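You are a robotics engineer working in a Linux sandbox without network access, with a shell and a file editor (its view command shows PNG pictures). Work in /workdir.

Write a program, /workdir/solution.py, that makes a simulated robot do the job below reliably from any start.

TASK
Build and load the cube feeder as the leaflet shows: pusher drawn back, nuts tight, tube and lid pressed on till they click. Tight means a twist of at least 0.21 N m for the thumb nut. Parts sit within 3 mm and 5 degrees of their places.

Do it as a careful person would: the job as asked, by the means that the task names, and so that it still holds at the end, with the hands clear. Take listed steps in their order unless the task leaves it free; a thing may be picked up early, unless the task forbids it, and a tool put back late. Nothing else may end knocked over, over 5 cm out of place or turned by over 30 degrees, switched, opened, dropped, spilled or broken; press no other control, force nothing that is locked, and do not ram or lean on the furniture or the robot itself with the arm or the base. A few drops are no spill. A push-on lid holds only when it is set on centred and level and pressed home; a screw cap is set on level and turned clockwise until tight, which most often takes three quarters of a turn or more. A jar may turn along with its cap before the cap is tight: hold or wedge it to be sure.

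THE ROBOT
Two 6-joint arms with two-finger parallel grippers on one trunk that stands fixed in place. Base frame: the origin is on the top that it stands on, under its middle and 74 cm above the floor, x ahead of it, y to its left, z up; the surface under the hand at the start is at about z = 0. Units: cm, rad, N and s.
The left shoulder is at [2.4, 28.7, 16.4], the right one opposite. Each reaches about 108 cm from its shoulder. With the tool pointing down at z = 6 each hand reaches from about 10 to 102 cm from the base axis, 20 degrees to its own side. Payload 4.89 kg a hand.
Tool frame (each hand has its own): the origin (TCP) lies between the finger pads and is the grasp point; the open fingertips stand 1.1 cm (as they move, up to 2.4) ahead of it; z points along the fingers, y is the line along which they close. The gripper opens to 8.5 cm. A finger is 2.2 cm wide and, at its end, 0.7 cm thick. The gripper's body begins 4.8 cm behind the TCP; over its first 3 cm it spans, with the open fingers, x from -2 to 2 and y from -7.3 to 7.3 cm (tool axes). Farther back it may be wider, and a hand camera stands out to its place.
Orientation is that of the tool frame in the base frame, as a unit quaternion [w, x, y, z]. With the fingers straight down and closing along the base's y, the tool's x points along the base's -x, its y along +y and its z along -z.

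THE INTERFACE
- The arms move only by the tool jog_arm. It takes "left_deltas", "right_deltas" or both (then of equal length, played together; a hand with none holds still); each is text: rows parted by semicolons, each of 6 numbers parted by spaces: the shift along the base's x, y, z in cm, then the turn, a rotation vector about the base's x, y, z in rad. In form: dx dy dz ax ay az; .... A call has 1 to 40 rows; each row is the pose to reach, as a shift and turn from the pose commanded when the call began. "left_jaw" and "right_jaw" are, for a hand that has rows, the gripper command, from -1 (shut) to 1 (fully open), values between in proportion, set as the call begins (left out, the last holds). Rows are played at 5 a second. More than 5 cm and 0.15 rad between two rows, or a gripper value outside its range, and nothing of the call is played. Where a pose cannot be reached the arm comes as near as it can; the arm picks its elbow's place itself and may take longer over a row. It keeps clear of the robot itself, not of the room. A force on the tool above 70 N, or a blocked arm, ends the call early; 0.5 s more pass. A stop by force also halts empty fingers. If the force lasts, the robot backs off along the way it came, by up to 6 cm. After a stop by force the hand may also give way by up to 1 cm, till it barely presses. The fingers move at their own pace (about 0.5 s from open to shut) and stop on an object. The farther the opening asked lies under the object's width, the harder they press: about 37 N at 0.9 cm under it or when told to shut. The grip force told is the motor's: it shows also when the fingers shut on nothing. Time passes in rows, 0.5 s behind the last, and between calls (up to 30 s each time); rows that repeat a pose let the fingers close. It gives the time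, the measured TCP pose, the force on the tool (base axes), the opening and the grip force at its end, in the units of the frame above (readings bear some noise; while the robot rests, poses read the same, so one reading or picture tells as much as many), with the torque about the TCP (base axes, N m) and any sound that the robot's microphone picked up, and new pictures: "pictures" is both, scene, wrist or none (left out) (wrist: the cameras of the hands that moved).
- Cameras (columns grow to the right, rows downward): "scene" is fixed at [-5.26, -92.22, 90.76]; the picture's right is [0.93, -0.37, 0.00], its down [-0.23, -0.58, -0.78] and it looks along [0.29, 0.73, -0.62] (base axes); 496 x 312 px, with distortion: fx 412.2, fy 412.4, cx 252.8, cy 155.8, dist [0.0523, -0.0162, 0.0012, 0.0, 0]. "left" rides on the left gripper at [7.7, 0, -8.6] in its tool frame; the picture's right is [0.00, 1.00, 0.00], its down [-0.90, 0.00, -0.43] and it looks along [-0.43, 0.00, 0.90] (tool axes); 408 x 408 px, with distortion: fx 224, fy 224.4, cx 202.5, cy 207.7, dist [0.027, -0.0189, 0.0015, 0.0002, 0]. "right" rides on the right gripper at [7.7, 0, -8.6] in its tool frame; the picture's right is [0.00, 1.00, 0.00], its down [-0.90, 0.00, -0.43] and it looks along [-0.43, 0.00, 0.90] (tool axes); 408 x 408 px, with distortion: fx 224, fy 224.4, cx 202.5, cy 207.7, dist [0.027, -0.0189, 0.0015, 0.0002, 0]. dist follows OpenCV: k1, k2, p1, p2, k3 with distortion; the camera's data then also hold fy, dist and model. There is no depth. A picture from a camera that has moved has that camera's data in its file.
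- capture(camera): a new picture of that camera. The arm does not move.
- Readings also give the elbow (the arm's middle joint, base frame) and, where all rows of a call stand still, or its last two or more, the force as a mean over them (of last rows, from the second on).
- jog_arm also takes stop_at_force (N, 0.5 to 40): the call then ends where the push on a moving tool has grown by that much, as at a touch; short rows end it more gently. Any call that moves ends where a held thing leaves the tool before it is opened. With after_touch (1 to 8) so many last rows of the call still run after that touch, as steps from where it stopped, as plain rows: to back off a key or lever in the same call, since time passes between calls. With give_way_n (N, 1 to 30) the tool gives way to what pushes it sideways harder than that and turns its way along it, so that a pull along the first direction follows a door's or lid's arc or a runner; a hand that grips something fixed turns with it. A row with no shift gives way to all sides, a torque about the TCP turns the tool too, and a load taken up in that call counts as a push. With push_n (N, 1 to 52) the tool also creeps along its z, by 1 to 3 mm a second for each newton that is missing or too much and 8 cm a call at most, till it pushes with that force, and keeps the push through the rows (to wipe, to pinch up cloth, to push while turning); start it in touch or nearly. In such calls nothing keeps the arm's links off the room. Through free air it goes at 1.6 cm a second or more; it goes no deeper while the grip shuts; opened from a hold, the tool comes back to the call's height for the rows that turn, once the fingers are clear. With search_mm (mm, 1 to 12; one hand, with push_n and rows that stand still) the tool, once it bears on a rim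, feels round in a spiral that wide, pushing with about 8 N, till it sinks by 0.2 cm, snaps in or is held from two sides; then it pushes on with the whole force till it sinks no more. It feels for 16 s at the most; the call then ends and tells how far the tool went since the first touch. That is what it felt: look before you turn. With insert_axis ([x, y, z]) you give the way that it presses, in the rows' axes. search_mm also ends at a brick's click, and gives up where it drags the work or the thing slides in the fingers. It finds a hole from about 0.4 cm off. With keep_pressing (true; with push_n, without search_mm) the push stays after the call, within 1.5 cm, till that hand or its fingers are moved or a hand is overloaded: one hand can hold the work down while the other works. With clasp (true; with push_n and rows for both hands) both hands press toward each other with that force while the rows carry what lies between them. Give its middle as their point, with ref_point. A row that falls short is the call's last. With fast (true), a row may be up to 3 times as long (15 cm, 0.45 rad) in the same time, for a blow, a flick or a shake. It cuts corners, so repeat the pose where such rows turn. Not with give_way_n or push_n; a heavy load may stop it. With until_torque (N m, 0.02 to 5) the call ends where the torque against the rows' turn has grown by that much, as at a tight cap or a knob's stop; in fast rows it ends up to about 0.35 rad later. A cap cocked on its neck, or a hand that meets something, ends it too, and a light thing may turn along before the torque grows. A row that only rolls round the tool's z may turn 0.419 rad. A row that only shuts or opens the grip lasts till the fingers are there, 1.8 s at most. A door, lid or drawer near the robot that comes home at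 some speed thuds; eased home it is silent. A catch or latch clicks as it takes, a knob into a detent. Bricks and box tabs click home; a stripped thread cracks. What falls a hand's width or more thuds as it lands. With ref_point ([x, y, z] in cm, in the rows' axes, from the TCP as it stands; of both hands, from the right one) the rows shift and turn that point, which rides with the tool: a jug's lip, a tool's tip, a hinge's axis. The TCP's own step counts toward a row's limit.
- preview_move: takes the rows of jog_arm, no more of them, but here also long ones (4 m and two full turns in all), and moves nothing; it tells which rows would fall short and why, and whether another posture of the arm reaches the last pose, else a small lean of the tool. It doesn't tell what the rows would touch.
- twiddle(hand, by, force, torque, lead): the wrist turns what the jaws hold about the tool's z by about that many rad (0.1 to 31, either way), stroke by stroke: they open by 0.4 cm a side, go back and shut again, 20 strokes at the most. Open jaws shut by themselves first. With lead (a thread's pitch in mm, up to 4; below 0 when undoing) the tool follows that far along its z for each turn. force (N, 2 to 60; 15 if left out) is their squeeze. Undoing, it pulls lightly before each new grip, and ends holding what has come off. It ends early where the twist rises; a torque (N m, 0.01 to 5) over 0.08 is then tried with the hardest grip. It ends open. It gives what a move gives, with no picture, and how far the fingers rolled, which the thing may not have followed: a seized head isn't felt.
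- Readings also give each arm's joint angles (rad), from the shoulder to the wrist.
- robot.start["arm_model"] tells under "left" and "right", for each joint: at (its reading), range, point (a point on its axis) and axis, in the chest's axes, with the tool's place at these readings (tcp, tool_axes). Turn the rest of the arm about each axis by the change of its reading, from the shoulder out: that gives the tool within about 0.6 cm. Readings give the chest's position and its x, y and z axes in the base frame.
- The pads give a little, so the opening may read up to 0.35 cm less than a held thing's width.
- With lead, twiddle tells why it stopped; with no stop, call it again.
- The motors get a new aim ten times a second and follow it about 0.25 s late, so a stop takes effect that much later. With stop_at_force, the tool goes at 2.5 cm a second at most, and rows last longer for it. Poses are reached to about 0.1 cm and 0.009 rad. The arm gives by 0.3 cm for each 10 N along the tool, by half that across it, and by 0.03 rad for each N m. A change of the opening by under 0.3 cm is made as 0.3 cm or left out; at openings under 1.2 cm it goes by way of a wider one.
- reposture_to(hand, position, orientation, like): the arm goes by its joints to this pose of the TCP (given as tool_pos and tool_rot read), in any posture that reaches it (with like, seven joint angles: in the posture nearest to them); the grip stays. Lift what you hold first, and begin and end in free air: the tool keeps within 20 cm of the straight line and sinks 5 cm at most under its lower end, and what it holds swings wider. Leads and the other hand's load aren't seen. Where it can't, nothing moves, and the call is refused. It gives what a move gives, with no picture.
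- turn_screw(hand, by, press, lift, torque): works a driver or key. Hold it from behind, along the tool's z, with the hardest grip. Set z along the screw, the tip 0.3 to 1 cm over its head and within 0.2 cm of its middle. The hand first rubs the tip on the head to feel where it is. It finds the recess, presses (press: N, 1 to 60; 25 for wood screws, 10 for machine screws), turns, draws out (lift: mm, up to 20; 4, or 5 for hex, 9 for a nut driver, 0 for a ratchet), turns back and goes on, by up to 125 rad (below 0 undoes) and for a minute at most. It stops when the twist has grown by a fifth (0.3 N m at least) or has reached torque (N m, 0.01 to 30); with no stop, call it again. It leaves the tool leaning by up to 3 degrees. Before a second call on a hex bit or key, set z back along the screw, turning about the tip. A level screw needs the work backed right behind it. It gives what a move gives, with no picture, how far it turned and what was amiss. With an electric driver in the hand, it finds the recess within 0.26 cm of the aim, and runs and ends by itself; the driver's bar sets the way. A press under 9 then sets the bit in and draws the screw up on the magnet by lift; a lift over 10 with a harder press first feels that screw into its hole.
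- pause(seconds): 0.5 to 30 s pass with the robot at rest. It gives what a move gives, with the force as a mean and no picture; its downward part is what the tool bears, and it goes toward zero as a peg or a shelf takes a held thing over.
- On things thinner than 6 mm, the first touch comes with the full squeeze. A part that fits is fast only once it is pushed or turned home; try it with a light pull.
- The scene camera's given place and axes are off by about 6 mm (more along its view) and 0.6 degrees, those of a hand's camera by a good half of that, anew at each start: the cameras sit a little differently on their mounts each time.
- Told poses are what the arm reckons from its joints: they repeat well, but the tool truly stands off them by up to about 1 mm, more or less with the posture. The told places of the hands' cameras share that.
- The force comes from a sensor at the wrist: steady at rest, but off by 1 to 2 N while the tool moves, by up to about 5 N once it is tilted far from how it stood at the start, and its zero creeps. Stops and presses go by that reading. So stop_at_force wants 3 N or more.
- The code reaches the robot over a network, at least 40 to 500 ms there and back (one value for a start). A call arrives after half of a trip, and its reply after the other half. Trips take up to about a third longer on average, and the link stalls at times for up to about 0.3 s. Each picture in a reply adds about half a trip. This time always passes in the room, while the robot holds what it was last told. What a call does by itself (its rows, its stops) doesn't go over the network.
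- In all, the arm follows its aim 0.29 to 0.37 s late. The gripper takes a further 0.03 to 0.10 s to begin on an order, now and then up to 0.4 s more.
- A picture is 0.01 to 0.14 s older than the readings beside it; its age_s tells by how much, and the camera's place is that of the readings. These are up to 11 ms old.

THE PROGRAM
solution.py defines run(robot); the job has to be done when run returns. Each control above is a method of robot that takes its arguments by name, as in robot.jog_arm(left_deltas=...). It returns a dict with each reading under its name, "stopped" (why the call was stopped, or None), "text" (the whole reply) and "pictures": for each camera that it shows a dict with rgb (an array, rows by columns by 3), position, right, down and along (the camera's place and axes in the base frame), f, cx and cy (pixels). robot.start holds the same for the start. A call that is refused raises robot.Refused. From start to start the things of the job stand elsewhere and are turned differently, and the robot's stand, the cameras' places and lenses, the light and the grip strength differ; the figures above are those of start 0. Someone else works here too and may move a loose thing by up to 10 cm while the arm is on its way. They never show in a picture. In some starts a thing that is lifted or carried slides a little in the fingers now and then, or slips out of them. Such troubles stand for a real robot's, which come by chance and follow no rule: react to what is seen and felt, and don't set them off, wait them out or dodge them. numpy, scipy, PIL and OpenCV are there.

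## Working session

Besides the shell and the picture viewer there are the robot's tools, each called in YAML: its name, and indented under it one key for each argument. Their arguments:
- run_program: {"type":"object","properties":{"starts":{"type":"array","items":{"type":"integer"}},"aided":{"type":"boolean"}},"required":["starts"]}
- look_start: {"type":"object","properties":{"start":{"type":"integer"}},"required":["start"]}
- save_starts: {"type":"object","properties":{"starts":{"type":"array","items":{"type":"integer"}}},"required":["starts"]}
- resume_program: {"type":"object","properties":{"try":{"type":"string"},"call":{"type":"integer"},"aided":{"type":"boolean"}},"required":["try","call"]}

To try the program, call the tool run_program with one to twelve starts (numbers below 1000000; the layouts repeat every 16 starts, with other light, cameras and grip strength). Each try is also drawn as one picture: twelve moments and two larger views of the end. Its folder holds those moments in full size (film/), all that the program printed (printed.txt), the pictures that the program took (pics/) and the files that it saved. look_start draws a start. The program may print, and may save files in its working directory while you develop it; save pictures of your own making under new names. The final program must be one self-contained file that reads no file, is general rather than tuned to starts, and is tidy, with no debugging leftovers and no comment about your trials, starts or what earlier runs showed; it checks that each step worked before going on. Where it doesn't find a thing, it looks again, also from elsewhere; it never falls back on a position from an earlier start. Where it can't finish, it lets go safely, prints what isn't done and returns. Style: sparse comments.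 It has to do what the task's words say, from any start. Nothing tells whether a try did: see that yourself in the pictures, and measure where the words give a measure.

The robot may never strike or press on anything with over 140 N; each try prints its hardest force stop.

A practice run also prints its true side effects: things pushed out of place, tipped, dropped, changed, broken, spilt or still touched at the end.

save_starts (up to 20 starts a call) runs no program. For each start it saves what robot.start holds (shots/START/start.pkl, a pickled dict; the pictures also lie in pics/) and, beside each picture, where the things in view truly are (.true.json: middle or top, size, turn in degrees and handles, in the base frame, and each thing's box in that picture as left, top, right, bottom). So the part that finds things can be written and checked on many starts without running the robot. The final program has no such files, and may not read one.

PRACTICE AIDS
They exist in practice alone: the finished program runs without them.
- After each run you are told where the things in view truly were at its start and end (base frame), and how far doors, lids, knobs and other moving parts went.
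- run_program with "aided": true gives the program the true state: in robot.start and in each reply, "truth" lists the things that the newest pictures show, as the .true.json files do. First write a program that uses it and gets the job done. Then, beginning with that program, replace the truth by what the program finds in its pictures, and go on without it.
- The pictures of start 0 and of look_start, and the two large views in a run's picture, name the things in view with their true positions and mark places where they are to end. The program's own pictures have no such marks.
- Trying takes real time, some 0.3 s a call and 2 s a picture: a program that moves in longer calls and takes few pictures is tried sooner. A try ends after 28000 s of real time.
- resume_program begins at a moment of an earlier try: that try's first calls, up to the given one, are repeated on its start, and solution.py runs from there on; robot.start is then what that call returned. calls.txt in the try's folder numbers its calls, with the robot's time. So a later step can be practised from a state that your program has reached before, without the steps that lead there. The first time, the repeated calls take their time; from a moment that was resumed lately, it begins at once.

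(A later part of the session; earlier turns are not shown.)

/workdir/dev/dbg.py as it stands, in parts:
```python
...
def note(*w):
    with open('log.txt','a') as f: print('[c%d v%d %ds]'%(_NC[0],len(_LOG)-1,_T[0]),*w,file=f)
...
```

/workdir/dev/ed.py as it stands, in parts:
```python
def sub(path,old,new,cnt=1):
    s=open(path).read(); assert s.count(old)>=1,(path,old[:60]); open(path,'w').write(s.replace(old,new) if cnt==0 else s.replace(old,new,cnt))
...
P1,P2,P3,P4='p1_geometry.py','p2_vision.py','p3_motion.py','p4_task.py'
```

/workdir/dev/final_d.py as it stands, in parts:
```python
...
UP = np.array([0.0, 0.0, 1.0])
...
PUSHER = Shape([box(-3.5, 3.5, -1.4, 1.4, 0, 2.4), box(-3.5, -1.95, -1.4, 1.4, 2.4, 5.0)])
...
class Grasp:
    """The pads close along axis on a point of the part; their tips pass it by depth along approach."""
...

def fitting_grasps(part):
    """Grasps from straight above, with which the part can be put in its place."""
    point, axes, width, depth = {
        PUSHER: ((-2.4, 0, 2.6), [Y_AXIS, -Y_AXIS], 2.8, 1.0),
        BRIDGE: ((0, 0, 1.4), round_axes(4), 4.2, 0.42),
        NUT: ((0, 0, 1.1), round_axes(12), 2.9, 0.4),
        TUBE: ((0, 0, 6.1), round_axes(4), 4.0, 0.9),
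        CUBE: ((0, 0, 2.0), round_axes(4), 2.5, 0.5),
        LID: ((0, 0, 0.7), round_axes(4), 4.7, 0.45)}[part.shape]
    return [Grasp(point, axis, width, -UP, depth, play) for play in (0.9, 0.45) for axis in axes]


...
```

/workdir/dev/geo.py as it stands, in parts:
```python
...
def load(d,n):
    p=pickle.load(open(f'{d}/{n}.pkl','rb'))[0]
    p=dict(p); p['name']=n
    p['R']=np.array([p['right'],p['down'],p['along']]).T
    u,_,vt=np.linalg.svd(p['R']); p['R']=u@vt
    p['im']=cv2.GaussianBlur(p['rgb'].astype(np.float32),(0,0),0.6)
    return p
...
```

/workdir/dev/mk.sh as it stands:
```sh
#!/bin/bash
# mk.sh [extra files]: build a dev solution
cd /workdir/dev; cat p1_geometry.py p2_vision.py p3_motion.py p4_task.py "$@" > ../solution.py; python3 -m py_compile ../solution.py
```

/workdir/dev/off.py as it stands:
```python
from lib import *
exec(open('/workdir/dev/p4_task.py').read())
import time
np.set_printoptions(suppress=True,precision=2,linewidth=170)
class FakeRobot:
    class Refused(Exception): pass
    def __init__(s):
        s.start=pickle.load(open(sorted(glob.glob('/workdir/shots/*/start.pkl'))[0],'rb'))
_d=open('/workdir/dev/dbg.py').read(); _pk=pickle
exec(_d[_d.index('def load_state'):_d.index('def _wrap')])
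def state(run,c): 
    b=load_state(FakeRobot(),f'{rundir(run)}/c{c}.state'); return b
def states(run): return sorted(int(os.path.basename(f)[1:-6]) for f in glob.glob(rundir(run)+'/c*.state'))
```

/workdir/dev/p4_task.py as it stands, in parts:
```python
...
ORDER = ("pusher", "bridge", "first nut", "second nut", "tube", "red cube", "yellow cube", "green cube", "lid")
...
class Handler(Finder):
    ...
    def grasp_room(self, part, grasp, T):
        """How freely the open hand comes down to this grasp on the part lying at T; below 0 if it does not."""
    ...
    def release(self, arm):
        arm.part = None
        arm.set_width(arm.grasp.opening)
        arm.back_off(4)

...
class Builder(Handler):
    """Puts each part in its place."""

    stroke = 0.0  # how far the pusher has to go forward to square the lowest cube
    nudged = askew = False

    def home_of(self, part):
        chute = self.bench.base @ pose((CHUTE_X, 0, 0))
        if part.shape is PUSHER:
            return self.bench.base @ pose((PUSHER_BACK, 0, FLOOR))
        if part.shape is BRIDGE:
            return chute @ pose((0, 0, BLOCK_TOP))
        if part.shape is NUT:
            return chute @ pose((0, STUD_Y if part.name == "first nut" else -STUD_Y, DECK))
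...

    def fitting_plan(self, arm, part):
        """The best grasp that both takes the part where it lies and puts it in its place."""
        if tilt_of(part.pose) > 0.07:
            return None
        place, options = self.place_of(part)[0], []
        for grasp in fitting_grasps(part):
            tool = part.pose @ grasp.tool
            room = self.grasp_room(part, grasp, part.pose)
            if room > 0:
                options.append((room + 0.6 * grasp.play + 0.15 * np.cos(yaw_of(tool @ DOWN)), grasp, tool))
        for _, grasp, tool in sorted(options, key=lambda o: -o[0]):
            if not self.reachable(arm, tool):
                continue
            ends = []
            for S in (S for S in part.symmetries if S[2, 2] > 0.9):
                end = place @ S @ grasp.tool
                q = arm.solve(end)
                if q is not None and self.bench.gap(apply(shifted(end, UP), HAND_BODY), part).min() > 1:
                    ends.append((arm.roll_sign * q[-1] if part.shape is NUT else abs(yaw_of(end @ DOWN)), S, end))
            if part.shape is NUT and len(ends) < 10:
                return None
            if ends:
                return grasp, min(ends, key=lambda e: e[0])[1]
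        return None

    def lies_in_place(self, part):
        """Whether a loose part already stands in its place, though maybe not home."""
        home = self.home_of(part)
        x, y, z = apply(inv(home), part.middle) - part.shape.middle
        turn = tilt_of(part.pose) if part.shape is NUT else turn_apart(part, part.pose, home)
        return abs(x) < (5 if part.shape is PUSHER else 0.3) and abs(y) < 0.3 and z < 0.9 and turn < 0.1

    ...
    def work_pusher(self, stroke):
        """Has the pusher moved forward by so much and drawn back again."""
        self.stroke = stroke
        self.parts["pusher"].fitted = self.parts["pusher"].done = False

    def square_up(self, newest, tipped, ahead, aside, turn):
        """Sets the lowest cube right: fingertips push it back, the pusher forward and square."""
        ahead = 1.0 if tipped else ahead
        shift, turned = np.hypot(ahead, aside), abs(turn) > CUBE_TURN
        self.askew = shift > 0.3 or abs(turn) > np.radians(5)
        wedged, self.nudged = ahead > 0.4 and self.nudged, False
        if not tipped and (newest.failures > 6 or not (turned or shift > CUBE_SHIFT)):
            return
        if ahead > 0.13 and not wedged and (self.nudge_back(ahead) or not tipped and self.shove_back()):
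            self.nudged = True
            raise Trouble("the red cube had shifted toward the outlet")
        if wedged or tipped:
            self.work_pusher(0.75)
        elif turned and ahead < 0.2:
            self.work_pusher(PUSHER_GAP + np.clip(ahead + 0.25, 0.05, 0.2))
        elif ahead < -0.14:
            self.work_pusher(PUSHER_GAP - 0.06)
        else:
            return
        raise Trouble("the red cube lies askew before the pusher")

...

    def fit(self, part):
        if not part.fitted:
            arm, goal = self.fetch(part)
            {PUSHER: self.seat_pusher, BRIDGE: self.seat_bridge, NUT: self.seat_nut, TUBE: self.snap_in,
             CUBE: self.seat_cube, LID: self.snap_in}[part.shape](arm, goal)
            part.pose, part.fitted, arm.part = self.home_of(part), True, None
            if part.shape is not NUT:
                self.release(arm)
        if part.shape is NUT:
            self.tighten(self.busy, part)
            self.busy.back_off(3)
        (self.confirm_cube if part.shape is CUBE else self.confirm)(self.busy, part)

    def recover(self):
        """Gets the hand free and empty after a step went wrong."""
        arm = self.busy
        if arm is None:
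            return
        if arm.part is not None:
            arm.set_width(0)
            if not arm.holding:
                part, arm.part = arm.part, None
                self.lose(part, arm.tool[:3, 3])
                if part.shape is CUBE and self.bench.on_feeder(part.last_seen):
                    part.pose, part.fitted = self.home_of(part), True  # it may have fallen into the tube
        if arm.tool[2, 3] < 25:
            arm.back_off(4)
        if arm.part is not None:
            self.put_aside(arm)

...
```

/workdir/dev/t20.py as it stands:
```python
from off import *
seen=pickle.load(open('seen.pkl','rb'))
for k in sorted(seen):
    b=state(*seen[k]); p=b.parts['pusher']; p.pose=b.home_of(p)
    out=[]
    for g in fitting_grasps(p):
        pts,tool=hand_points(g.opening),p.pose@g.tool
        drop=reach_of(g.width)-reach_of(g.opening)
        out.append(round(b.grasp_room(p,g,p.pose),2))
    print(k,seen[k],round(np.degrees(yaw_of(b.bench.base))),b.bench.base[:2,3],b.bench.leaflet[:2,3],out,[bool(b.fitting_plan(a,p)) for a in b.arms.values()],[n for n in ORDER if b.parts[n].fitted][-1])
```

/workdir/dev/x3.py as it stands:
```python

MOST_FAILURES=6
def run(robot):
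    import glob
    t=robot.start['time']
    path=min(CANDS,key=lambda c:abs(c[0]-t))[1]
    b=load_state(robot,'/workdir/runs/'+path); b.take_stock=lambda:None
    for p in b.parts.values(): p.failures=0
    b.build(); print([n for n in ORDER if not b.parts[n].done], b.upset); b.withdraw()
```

```bash
cd /workdir/dev && cat > e6.py <<'E'
from ed import *
sub(P3,'''def fitting_grasps(part):
    """Grasps from straight above, with which the part can be put in its place."""''','''def fitting_grasps(part, raised=0.0):
    """Grasps from straight above, with which the part can be put in its place."""''')
sub(P3,'''    return [Grasp(point, axis, width, -UP, depth, play) for play in (0.9, 0.45) for axis in axes]''',
'''    return [Grasp(point + raised * UP, axis, width, -UP, depth, play) for play in (0.9, 0.45) for axis in axes]''')
sub(P4,'''    def fitting_plan(self, arm, part):''','''    def fitting_plan(self, arm, part, raised=0.0):''')
sub(P4,'''        for grasp in fitting_grasps(part):''','''        for grasp in fitting_grasps(part, raised):''')
sub(P4,'''                return grasp, min(ends, key=lambda e: e[0])[1]
        return None
''','''                return grasp, min(ends, key=lambda e: e[0])[1]
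        if part.shape is PUSHER and not raised and self.lies_in_place(part):
            return self.fitting_plan(arm, part, 1.3)  # in its channel it can be moved by its handle alone
        return None
''')
sub(P4,'''    nudged = askew = False
''','''    nudged = askew = pusher_shut_in = False
''')
sub(P4,'''        if wedged or tipped:
            self.work_pusher(0.75)''','''        if self.pusher_shut_in:
            return
        if wedged or tipped:
            self.work_pusher(0.75)''')
sub(P4,'''    def fit(self, part):
        if not part.fitted:''','''    def fit(self, part):
        if part.shape is PUSHER and self.parts["bridge"].fitted and not part.fitted and part.failures % 4 == 3:
            part.pose, part.fitted = self.home_of(part), True  # it cannot be got at: see whether it will do as it is
            self.pusher_shut_in, self.stroke = True, 0.0
        if not part.fitted:''')
sub(P4,'''                    part.pose, part.fitted = self.home_of(part), True  # it may have fallen into the tube
''','''                    part.pose, part.fitted = self.home_of(part), True  # it may have fallen into the tube
            elif arm.part.shape is PUSHER and self.parts["bridge"].fitted:  # its nose is under the bridge
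                arm.part.pose = arm.tool @ arm.grip
                self.release(arm)
''')
E
cat ed.py; python3 e6.py; python3 t20.py | cut -c1-200 | awk '{print $1, $(NF-3), $(NF-2)}'; cat > t21.py <<'E'
from off import *
seen=pickle.load(open('seen.pkl','rb'))
b=state(*seen[3]); p=b.parts['pusher']; p.pose=b.home_of(p)
for r in (0,0.8,1.3,1.8):
    print(r,[round(float(b.grasp_room(p,g,p.pose)),2) for g in fitting_grasps(p,r)])
for a in b.arms.values():
    pl=b.fitting_plan(a,p); print(pl and (pl[0].tool,pl[0].play))
E
python3 t21.py; ls -d ../runs/*start{3,19,35,115,131,147}; cat t19.py
```

```text
def sub(path,old,new,cnt=1):
    s=open(path).read(); assert s.count(old)>=1,(path,old[:60]); open(path,'w').write(s.replace(old,new) if cnt==0 else s.replace(old,new,cnt))
def between(path,a,b,new):
    s=open(path).read(); i=s.index(a); j=s.index(b,i) if b else len(s); open(path,'w').write(s[:i]+new+s[j:])
P1,P2,P3,P4='p1_geometry.py','p2_vision.py','p3_motion.py','p4_task.py'
0 [True, True]
1 [True, True]
2 [True, True]
3 [True, True]
5 [True, True]
6 [True, True]
7 [True, True]
8 [True, True]
9 [True, True]
11 [True, True]
12 [True, True]
13 [True, True]
14 [True, True]
15 [True, True]
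0 [-0.29, -0.19, -0.24, -0.07]
0.8 [0.06, 0.55, 0.12, 0.57]
1.3 [0.29, 0.55, 0.34, 0.57]
1.8 [0.51, 0.55, 0.56, 0.89]
(array([[ 1.  , -0.  , -0.  , -2.4 ],
       [ 0.  , -1.  , -0.  ,  0.  ],
       [ 0.  , -0.  , -1.  ,  5.21],
       [ 0.  ,  0.  ,  0.  ,  1.  ]]), 0.9)
(array([[ 1.  , -0.  , -0.  , -2.4 ],
       [ 0.  , -1.  , -0.  ,  0.  ],
       [ 0.  , -0.  , -1.  ,  5.21],
       [ 0.  ,  0.  ,  0.  ,  1.  ]]), 0.9)
../runs/007_start3
../runs/018_start3
../runs/019_start3
../runs/024_start19
../runs/025_start35
../runs/030_start3
../runs/033_start3
../runs/045_start115
../runs/052_start147
from t8 import *
def cal(run,guess,side):
    eye=Eye(); ns=[n for n in numbers(run,side) if n>0]
    vs=[pv(run,n,eye,side) for n in ns[:7]]
    T=align(BASE,guess,vs[2:3],(12,8,5,4,3,2,1.5),(3,3,0.3,0.01,0.01,1))
    T=calibrate(eye,BASE,placed(T,(*T[:2,3],BOARD_TOP)),vs[2:7],0.02)
    print('cal',[round(support(BASE,T,[v]),2) for v in vs[2:7]],T[:3,3],np.degrees(turn_between(np.eye(4),T)),np.degrees(tilt_of(T)))
    return eye,T
def check(run,g0,g1,groups):
    eyes={}
    for side in ('left','right'): eyes[side],B=cal(run,pose((*g0[:2],BOARD_TOP),(0,0,np.radians(g0[2]))),side)
    B=placed(rot_z(np.radians(g1[2]-g0[2]))@B,(*g1[:2],B[2,3])); ims=[]
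    for side,ns in groups:
        vs=[pv(run,n,eyes[side],side) for n in ns]
        B2=align(BASE,B,vs,(6,4,3,2,1.5,1.2),FLAT,blockers=assembly(B)[1:])
        print(ns,B2[:3,3],round(np.degrees(yaw_of(B2)),1),round(support(BASE,B2,vs,blockers=assembly(B2)[1:]),2))
        home=B2@pose((CHUTE_X,0,FLOOR))
        if len(ns)==2: cube_misfit(vs,home,assembly(B2)); v=vs[0]; c=v.project(apply(B2,(1.2,0,3.5)))[0].astype(int)
        else: print(foot_misfit(vs[0],home)); v=vs[0]; c=v.project(apply(B2,(2.45,0,1)))[0].astype(int)
        c=np.clip(c,36,372)
        im=cv2.resize(v.rgb[c[1]-36:c[1]+36,c[0]-36:c[0]+36],None,fx=4,fy=4,interpolation=cv2.INTER_CUBIC)
        ims.append((255*(im/255.)**0.6).astype(np.uint8))
    save(ims,4)ls: cannot access '../runs/*start131': No such file or directory
```

```bash
cd /workdir/dev && sed -n 328,333p ../runs/025_start35/calls.txt | cut -c1-150; python3 - <<'E'
from off import *
b=state('/workdir/runs/025_start35',330); print([(n,b.parts[n].fitted,b.parts[n].done,b.parts[n].fast) for n in ORDER], b.busy.side,[ (a.clicks if hasattr(a,'clicks') else None) for a in b.arms.values()], [sorted(a.__dict__) for a in b.arms.values()][0], sorted(b.parts['lid'].__dict__))
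E
grep -n "class Part" -A22 p2_vision.py p1_geometry.py | head -40; cat t8.py | head -30
```

```text
328 677.3 s jog_arm
329 677.4 s capture
330 680.2 s jog_arm
331 684.5 s jog_arm
332 684.6 s capture
333 687.3 s jog_arm
[('pusher', True, True, False), ('bridge', True, True, False), ('first nut', True, True, True), ('second nut', True, True, True), ('tube', True, True, True), ('red cube', True, True, False), ('yellow cube', True, True, False), ('green cube', True, True, False), ('lid', False, False, False)] right [None, None] ['axes', 'calibrated', 'eye', 'grasp', 'grip', 'heard', 'live', 'missed', 'neighbour', 'part', 'points', 'q0', 'range', 'readings', 'rest', 'robot', 'roll_sign', 'side', 'sign', 'tool0'] ['astray', 'colour', 'done', 'failures', 'false_alarms', 'fast', 'fitted', 'last_seen', 'name', 'pose', 'rests', 'shape', 'sought', 'symmetries']
p1_geometry.py:238:class Part:
p1_geometry.py-239-    """A loose part. Its rests are the ways in which it may lie, each with the step and span of its turn."""
p1_geometry.py-240-
p1_geometry.py-241-    def __init__(self, name, shape, colour, symmetries, rests):
p1_geometry.py-242-        self.name, self.shape, self.colour = name, shape, colour
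p1_geometry.py-243-        self.symmetries = about_middle(shape, symmetries)
p1_geometry.py-244-        self.rests = [rot_z(np.radians(a)) @ R for R, step, span in rests for a in np.arange(0, span, step)]
p1_geometry.py-245-        self.pose = self.last_seen = None
p1_geometry.py-246-        self.fitted = self.fast = self.done = self.sought = False
p1_geometry.py-247-        self.false_alarms, self.failures = [], 0
p1_geometry.py-248-
p1_geometry.py-249-    @property
p1_geometry.py-250-    def middle(self):
p1_geometry.py-251-        return apply(self.pose, self.shape.middle)
p1_geometry.py-252-
p1_geometry.py-253-    def most_upright(self, T):
p1_geometry.py-254-        if self.shape is NUT and abs(T[2, 2]) < 0.99:
p1_geometry.py-255-            return T @ rot_z(-np.arctan2(T[2, 0], T[2, 1]))  # it lies on one of its flats
p1_geometry.py-256-        return max((T @ S for S in self.symmetries), key=lambda P: round(P[2, 2], 3))
p1_geometry.py-257-
p1_geometry.py-258-
p1_geometry.py-259-def kit_parts():
p1_geometry.py-260-    level, over, side = FACES[:3]
from off import *
import json
def pv(run,n,eye,side='right'):
    f=f'/workdir/runs/{run}/pics/{n:03d}_{side}.json'
    d=json.load(open(f)); d['rgb']=cv2.imread(f[:-5]+'.png')[...,::-1].copy()
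    u,_,vt=np.linalg.svd(np.array([d['right'],d['down'],d['along']],float).T)
    cam=pose(d['position']); cam[:3,:3]=u@vt
    v=View(d,cam@inv(CAMERA),8.5,eye); v.rgb=d['rgb']; v.n=n; return v
def numbers(run,side='right'):
    return sorted(int(os.path.basename(f)[:3]) for f in glob.glob(f'/workdir/runs/{run}/pics/*_{side}.json'))
def calibrated(run,guess):
    eye=Eye(); ns=[n for n in numbers(run) if n>0]
    vs=[pv(run,n,eye) for n in ns[:7]]
    T=align(BASE,guess,vs[2:3],(12,8,5,4,3,2,1.5),(3,3,0.3,0.01,0.01,1))
    T=calibrate(eye,BASE,placed(T,(*T[:2,3],BOARD_TOP)),vs[2:7],0.02)
    print('cal',[round(support(BASE,T,[v]),2) for v in vs[2:7]],T[:3,3],np.degrees(yaw_of(T)))
    return eye,T
def assembly(B):
    c=B@pose((CHUTE_X,0,0))
    return [(BASE,B),(PUSHER,B@pose((PUSHER_BACK,0,FLOOR))),(BRIDGE,c@pose((0,0,BLOCK_TOP))),(NUT,c@pose((0,4,DECK))),(NUT,c@pose((0,-4,DECK))),(TUBE,c@pose((0,0,DECK)))]
if __name__=='__main__':
    run='045_start117'
    eye,B=calibrated(run,pose((36.9,-14.9,BOARD_TOP),(0,0,-PI/2)))
    ims=[]
    for ns in ((331,333),(364,),(392,),(366,),(310,)):
        vs=[pv(run,n,eye) for n in ns]
        B2=align(BASE,B,vs,(6,4,3,2,1.5,1.2),FLAT,blockers=assembly(B)[1:])
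        print(ns,B2[:3,3],round(support(BASE,B2,vs,blockers=assembly(B2)[1:]),2))
        home=B2@pose((CHUTE_X,0,FLOOR))
        if len(ns)==2: print(cube_misfit(vs,home,assembly(B2)))
```

```bash
cd /workdir/dev && cat > x4.py <<'E'
CANDS=[(680.2,'025_start35/c330.state')]
_fm=foot_misfit; _once=[(-0.28,0),(-0.28,0),(-0.28,0)]
def foot_misfit(v,T):
    r=_fm(v,T); note('foot',r)
    return _once.pop() if _once else r
_fp=Builder.fitting_plan
def _fp2(self,arm,part,raised=0.0):
    if part.shape is PUSHER and len(_once)<2: return None
    return _fp(self,arm,part,raised)
Builder.fitting_plan=_fp2
_ls=load_state
def load_state(robot,path):
    b=_ls(robot,path); b.parts['green cube'].done=False
    for a in b.arms.values(): a.clicks=0
    b.busy.clicks=1
    return b
E
sed -i 's/MOST_FAILURES=6/MOST_FAILURES=14/' x1.py; cat x1.py; ./mk.sh dbg.py x1.py x4.py x3.py
```

```text
(no output)
```

resume_program:
  try: "025_start35"
  call: 330

```text
start 35: the program ran to its end; ended at 1020 s after 162 calls; force stops 0; side effects: none; picture: runs/053_start35/film.png
truly, at the start (base frame, cm): feeder base middle [42.0, 2.5, 3.8], turned 178.0 degrees; test cube middle [40.3, -35.7, 1.3], turned 17.0 degrees; test cube middle [51.9, -22.1, 1.3], turned 83.0 degrees; test cube middle [30.4, -32.9, 2.5], turned -43.0 degrees; thumb nut middle [38.5, 14.7, 2.0], turned -72.0 degrees; thumb nut middle [43.9, 24.2, 1.0], turned -16.0 degrees; cube tube middle [34.4, -23.4, 4.5], turned 126.0 degrees; tube lid middle [23.1, -29.1, 2.3], turned -110.0 degrees; blue plug middle [54.2, 32.7, 0.7], turned -15.0 degrees; blue plug middle [50.8, 32.7, 0.7], turned -176.0 degrees; green plug middle [47.2, 32.7, 0.7], turned -5.0 degrees; feeder leaflet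 middle [63.0, -5.0, 13.3], turned -90.0 degrees; green plug middle [43.7, 32.7, 0.7], turned -64.0 degrees; white plug middle [40.2, 32.7, 0.7], turned -5.0 degrees; white plug middle [36.7, 32.7, 0.7], turned -64.0 degrees; blue lead middle [52.5, 44.5, 0.2]
truly, at the end (base frame, cm): feeder base middle [42.0, 2.5, 3.8], turned 178.0 degrees; pusher middle [45.8, 2.3, 4.7], turned 177.0 degrees; bridge plate middle [40.8, 2.5, 5.8], turned -2.0 degrees; test cube middle [40.6, 2.4, 3.5], turned 87.0 degrees; test cube middle [40.9, 2.5, 6.0], turned 89.0 degrees; test cube middle [40.8, 2.6, 8.4], turned -4.0 degrees; thumb nut middle [40.6, -1.5, 6.4], turned -137.0 degrees; thumb nut middle [40.9, 6.5, 6.4], turned -47.0 degrees; cube tube middle [40.8, 2.5, 9.0], turned 87.0 degrees; tube lid middle [40.8, 2.5, 12.8], turned 177.0 degrees; green lead middle [45.5, 44.5, 0.2]; white plug middle [40.2, 32.7, 0.7], turned -5.0 degrees; green plug middle [43.7, 32.7, 0.7], turned -64.0 degrees; green t-shirt middle [34.0, -59.3, 2.5], its own corners (two of the hem, then the upper outer ends) [[37.8, -60.8, 0.2], [33.8, -55.9, 3.9], [31.8, -48.6, 1.8], [39.2, -69.8, 0.1]], the middle of its top edge [22.1, -54.0, 0.5], 23% lying open; green plug middle [47.2, 32.7, 0.7], turned -5.0 degrees; blue lead middle [52.5, 44.5, 0.2]
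Setback: the red cube lies askew before the pusher.
Setback: the red cube lies askew before the pusher.
Setback: the pusher lies where it cannot be taken.
Setback: the pusher lies where it cannot be taken.
Setback: the pusher lies where it cannot be taken.
[] None
```

```bash
cd /workdir/dev && grep -v "   >" ../runs/053_start35/log.txt | cut -c1-170 | head -70
```

```text
[c4 v1 687s] base 0.86 [ 0.015 -0.11   0.   ] -0.14
[c4 v1 687s] confirm green cube 0.99 0.1
[c4 v1 687s] outlet view right 16 18 0
[c6 v2 690s] base 0.83 [0.031 0.031 0.   ] 0.03
[c6 v2 690s] foot 0.14 -0.3 40.0
[c6 v2 690s] foot (np.float64(0.13997771463896178), np.float64(-0.005131342693379003))
[c6 v2 690s] TROUBLE Trouble('the red cube lies askew before the pusher')
[c11 v4 698s] sighted lid False [(0.8, [18.5, -37.4, 1.3], 1), (0.3, [11.9, -19.4, 2.6], 94)]
[c14 v5 709s] base 0.8 [-0.023 -0.174  0.   ] -0.32
[c18 v7 715s] examined pusher left 0.71 [45.76  2.31  4.71] [177.6   0.6]
[c20 v8 720s] above pusher 0.54 [-0.01 -0.03 -0.  ] lean 0 depth 1.0 w 2.8
[c23 v8 725s] gripped pusher 2.81 36.1 [ 0.3 -0.5  1.1]
[c24 v8 727s] lowered [ 0.   -0.01 -0.03] [ 0.3 -0.4  1.5]
[c26 v8 729s] stroke 0.3 0.06 [-3.61 -0.05  1.03] [ 0.9 -0.4  0.2]
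[c27 v8 730s] drawn back [-3.82 -0.02  0.99] [-0.9 -0.6  0.2]
[c28 v8 732s] drawn back [-3.82 -0.01  1.01] [-1.  -0.6 -0.3]
[c29 v8 734s] drawn back [-3.83 -0.03  1.02] [-1.  -0.7  0.3]
[c35 v10 741s] base 0.71 [-0.016  0.064  0.   ] 0.12
[c35 v10 741s] confirm pusher 0.91 0.74 [ 0.04  0.02 -0.  ] [ 0.  -0.6]
[c35 v10 741s] tracked pusher 0.91 [-0.04 -0.03 -0.  ] -0.8
[c39 v12 744s] base 0.85 [ 0.029 -0.049  0.   ] -0.11
[c39 v12 744s] confirm green cube 0.97 -0.0
[c39 v12 744s] outlet view left 16 18 0
[c41 v13 748s] base 0.8 [ 0.012 -0.024  0.   ] 0.03
[c41 v13 748s] foot 0.06 0.6 37.0
[c41 v13 748s] foot (np.float64(0.06258151217510895), np.float64(0.010963830247259977))
[c41 v13 748s] TROUBLE Trouble('the red cube lies askew before the pusher')
[c44 v14 752s] base 0.79 [-0.056 -0.001  0.   ] -0.05
[c48 v16 758s] examined pusher left 0.72 [45.76  2.27  4.74] [177.4   1.3]
[c48 v16 758s] TROUBLE Trouble('the pusher lies where it cannot be taken')
[c53 v18 767s] sighted pusher False []
[c57 v20 772s] sighted pusher True [(0.62, [45.8, 2.2, 4.7], 1), (0.62, [45.8, 2.2, 4.7], 1)]
[c67 v24 805s] sighted pusher False [(0.42, [45.7, 2.4, 4.6], 162)]
[c72 v26 820s] sighted pusher True [(0.61, [45.8, 2.3, 4.6], 2), (0.57, [45.8, 2.3, 4.7], 0)]
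[c74 v27 840s] base 0.8 [0.043 0.014 0.   ] 0.06
[c78 v29 846s] examined pusher left 0.71 [45.77  2.28  4.69] [177.8   1.1]
[c78 v29 846s] TROUBLE Trouble('the pusher lies where it cannot be taken')
[c83 v31 855s] sighted pusher False [(0.64, [45.8, 2.3, 4.7], 1)]
[c85 v32 860s] base 0.81 [0.    0.044 0.   ] 0.0
[c89 v34 867s] examined pusher left 0.72 [45.76  2.28  4.72] [176.7   0. ]
[c89 v34 867s] TROUBLE Trouble('the pusher lies where it cannot be taken')
[c94 v36 876s] base 0.69 [-0.028  0.02  -0.   ] -0.0
[c94 v36 876s] confirm pusher 0.85 0.75 [ 0.04  0.02 -0.  ] [ 0.  -0.5]
[c94 v36 876s] tracked pusher 0.85 [-0.04 -0.02 -0.  ] -0.6
[c98 v38 880s] base 0.87 [ 0.014 -0.042  0.   ] -0.03
[c98 v38 880s] confirm green cube 0.98 -0.0
[c98 v38 880s] outlet view left 16 18 0
[c100 v39 883s] base 0.8 [ 0.047 -0.043  0.   ] -0.02
[c100 v39 883s] foot 0.11 0.5 36.0
[c100 v39 883s] foot (np.float64(0.11074273856062712), np.float64(0.008233798961890408))
[c103 v40 893s] base 0.8 [-0.052  0.237 -0.   ] 0.21
[c107 v42 902s] examined lid right 0.8 [ 18.5  -37.32   1.31] [23.7  1.8]
[c109 v43 914s] above lid 0.69 [-0.03 -0.01  0.01] lean 30 depth 0.05 w 1.95
[c112 v43 920s] gripped lid 1.99 36.1 [0.6 1.3 2. ]
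[c116 v44 931s] in hand lid (0.74, [-0.0, 0.04, -0.21], 0) (0.78, [-0.02, 0.04, -0.14], 1)
[c117 v44 934s] set down lid [-0.    0.    0.04]
[c123 v46 944s] examined lid right 0.78 [ 31.86 -24.8    3.68] [-59.6  90. ]
[c125 v47 952s] above lid 0.65 [-0.02  0.04  0.  ] lean 15 depth 1.0 w 4.7
[c129 v47 958s] gripped lid 4.68 35.6 [ 0.   0.7 -0.3]
[c132 v48 964s] in hand lid (0.81, [-0.0, 0.0, -0.01], 0) (0.83, [-0.0, -0.0, -0.02], -1)
[c133 v48 969s] set down lid [0.07 0.01 0.18]
[c139 v50 978s] examined lid right 0.86 [ 32.56 -25.9    2.48] [29.8  0.3]
[c141 v51 983s] above lid 0.75 [-0.02  0.01  0.  ] lean 0 depth 0.45 w 4.7
[c144 v51 989s] gripped lid 4.68 35.5 [-0.3  0.4  0.5]
[c147 v52 995s] in hand lid (0.64, [0.0, 0.08, -0.05], 0) (0.61, [0.09, 0.03, -0.19], 1)
[c147 v52 995s] base 0.73 [ 0.03  -0.111  0.   ] -0.59
[c147 v52 995s] tracked tube 0.92 [-0.03  0.04  0.  ] 1.2
[c149 v52 998s] lowered [0.04 0.02 0.17] [0.  0.5 0.8]
[c150 v52 1001s] pressed home [ 0.05 -0.    0.05] [-5.6 -3.8 26.4]
[c157 v54 1009s] base 0.74 [-0.023  0.027  0.   ] 0.75
```

```bash
cd /workdir/dev && cat ../runs/052_start154/printed.txt; ls ../runs/052_start154 ../runs/052_start154/film | head -40; ls ../runs/052_start154/pics | tail -24 | grep png | tr '\n' ' '; cat sheet.py
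```

```text
Setback: the left arm was stopped: stopped in row 4 (left hand): the held thing left the tool; the commanded pose is now the measured one.
Setback: the bridge did not go in.
Setback: the left arm was stopped: stopped in row 17 (left hand): the held thing left the tool; the commanded pose is now the measured one.
Setback: the red cube lies askew before the pusher.
The feeder is built and loaded.
../runs/052_start154:
calls.txt
film
film.png
pics
printed.txt
solution.py

../runs/052_start154/film:
00_0s.png
01_44s.png
02_77s.png
03_152s.png
04_193s.png
05_272s.png
06_339s.png
07_472s.png
08_588s.png
09_811s.png
10_946s.png
11_1050s.png
439_left.png 441_left.png 443_left.png 446_right.png 448_right.png 451_right.png 453_right.png 459_right.png 467_right.png 469_right.png 471_right.png 473_right.png import json,glob,numpy as np,cv2,sys
run,a,b=sys.argv[1],int(sys.argv[2]),int(sys.argv[3]); S=int(sys.argv[4]) if len(sys.argv)>4 else 200
ims=[]
for f in sorted(glob.glob(f'/workdir/runs/{run}/pics/*.png')):
    name=f.split('/')[-1][:-4]; n=int(name[:3])
    if not a<=n<=b or 'scene' in name: continue
    im=cv2.resize(cv2.imread(f),(S,S),interpolation=cv2.INTER_AREA)
    cv2.putText(im,name[:5],(3,14),0,0.5,(0,0,255),1); ims.append(im)
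k=1400//S
while len(ims)%k: ims.append(ims[0]*0)
cv2.imwrite('/workdir/m.png',np.vstack([np.hstack(ims[i:i+k]) for i in range(0,len(ims),k)]))
```

```bash
cd /workdir/dev && python3 sheet.py 052_start154 325 445
```

```text
(no output)
```

View /workdir/m.png

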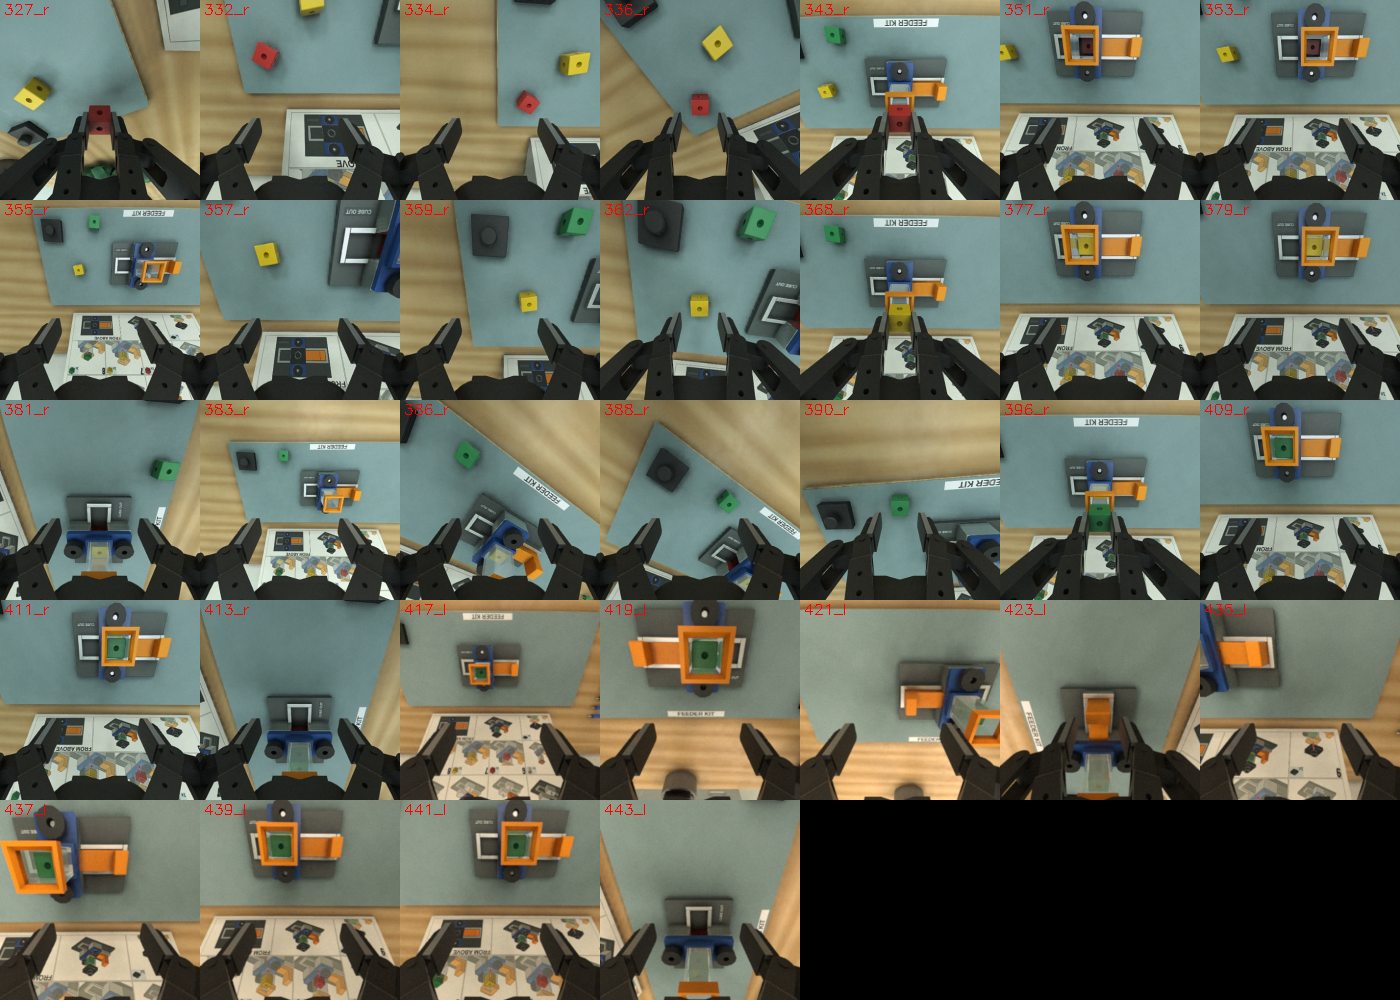

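```bash
cd /workdir/dev && python3 final.py && cp ../solution.py final_e.py && wc -l ../solution.py && python3 -m pyflakes ../solution.py 2>&1 | head; grep -n "note(" ../solution.py | head
```

```text
2283 lines; long: []
once: [] [] []
2283 ../solution.py
python3.13: No module named pyflakes
```

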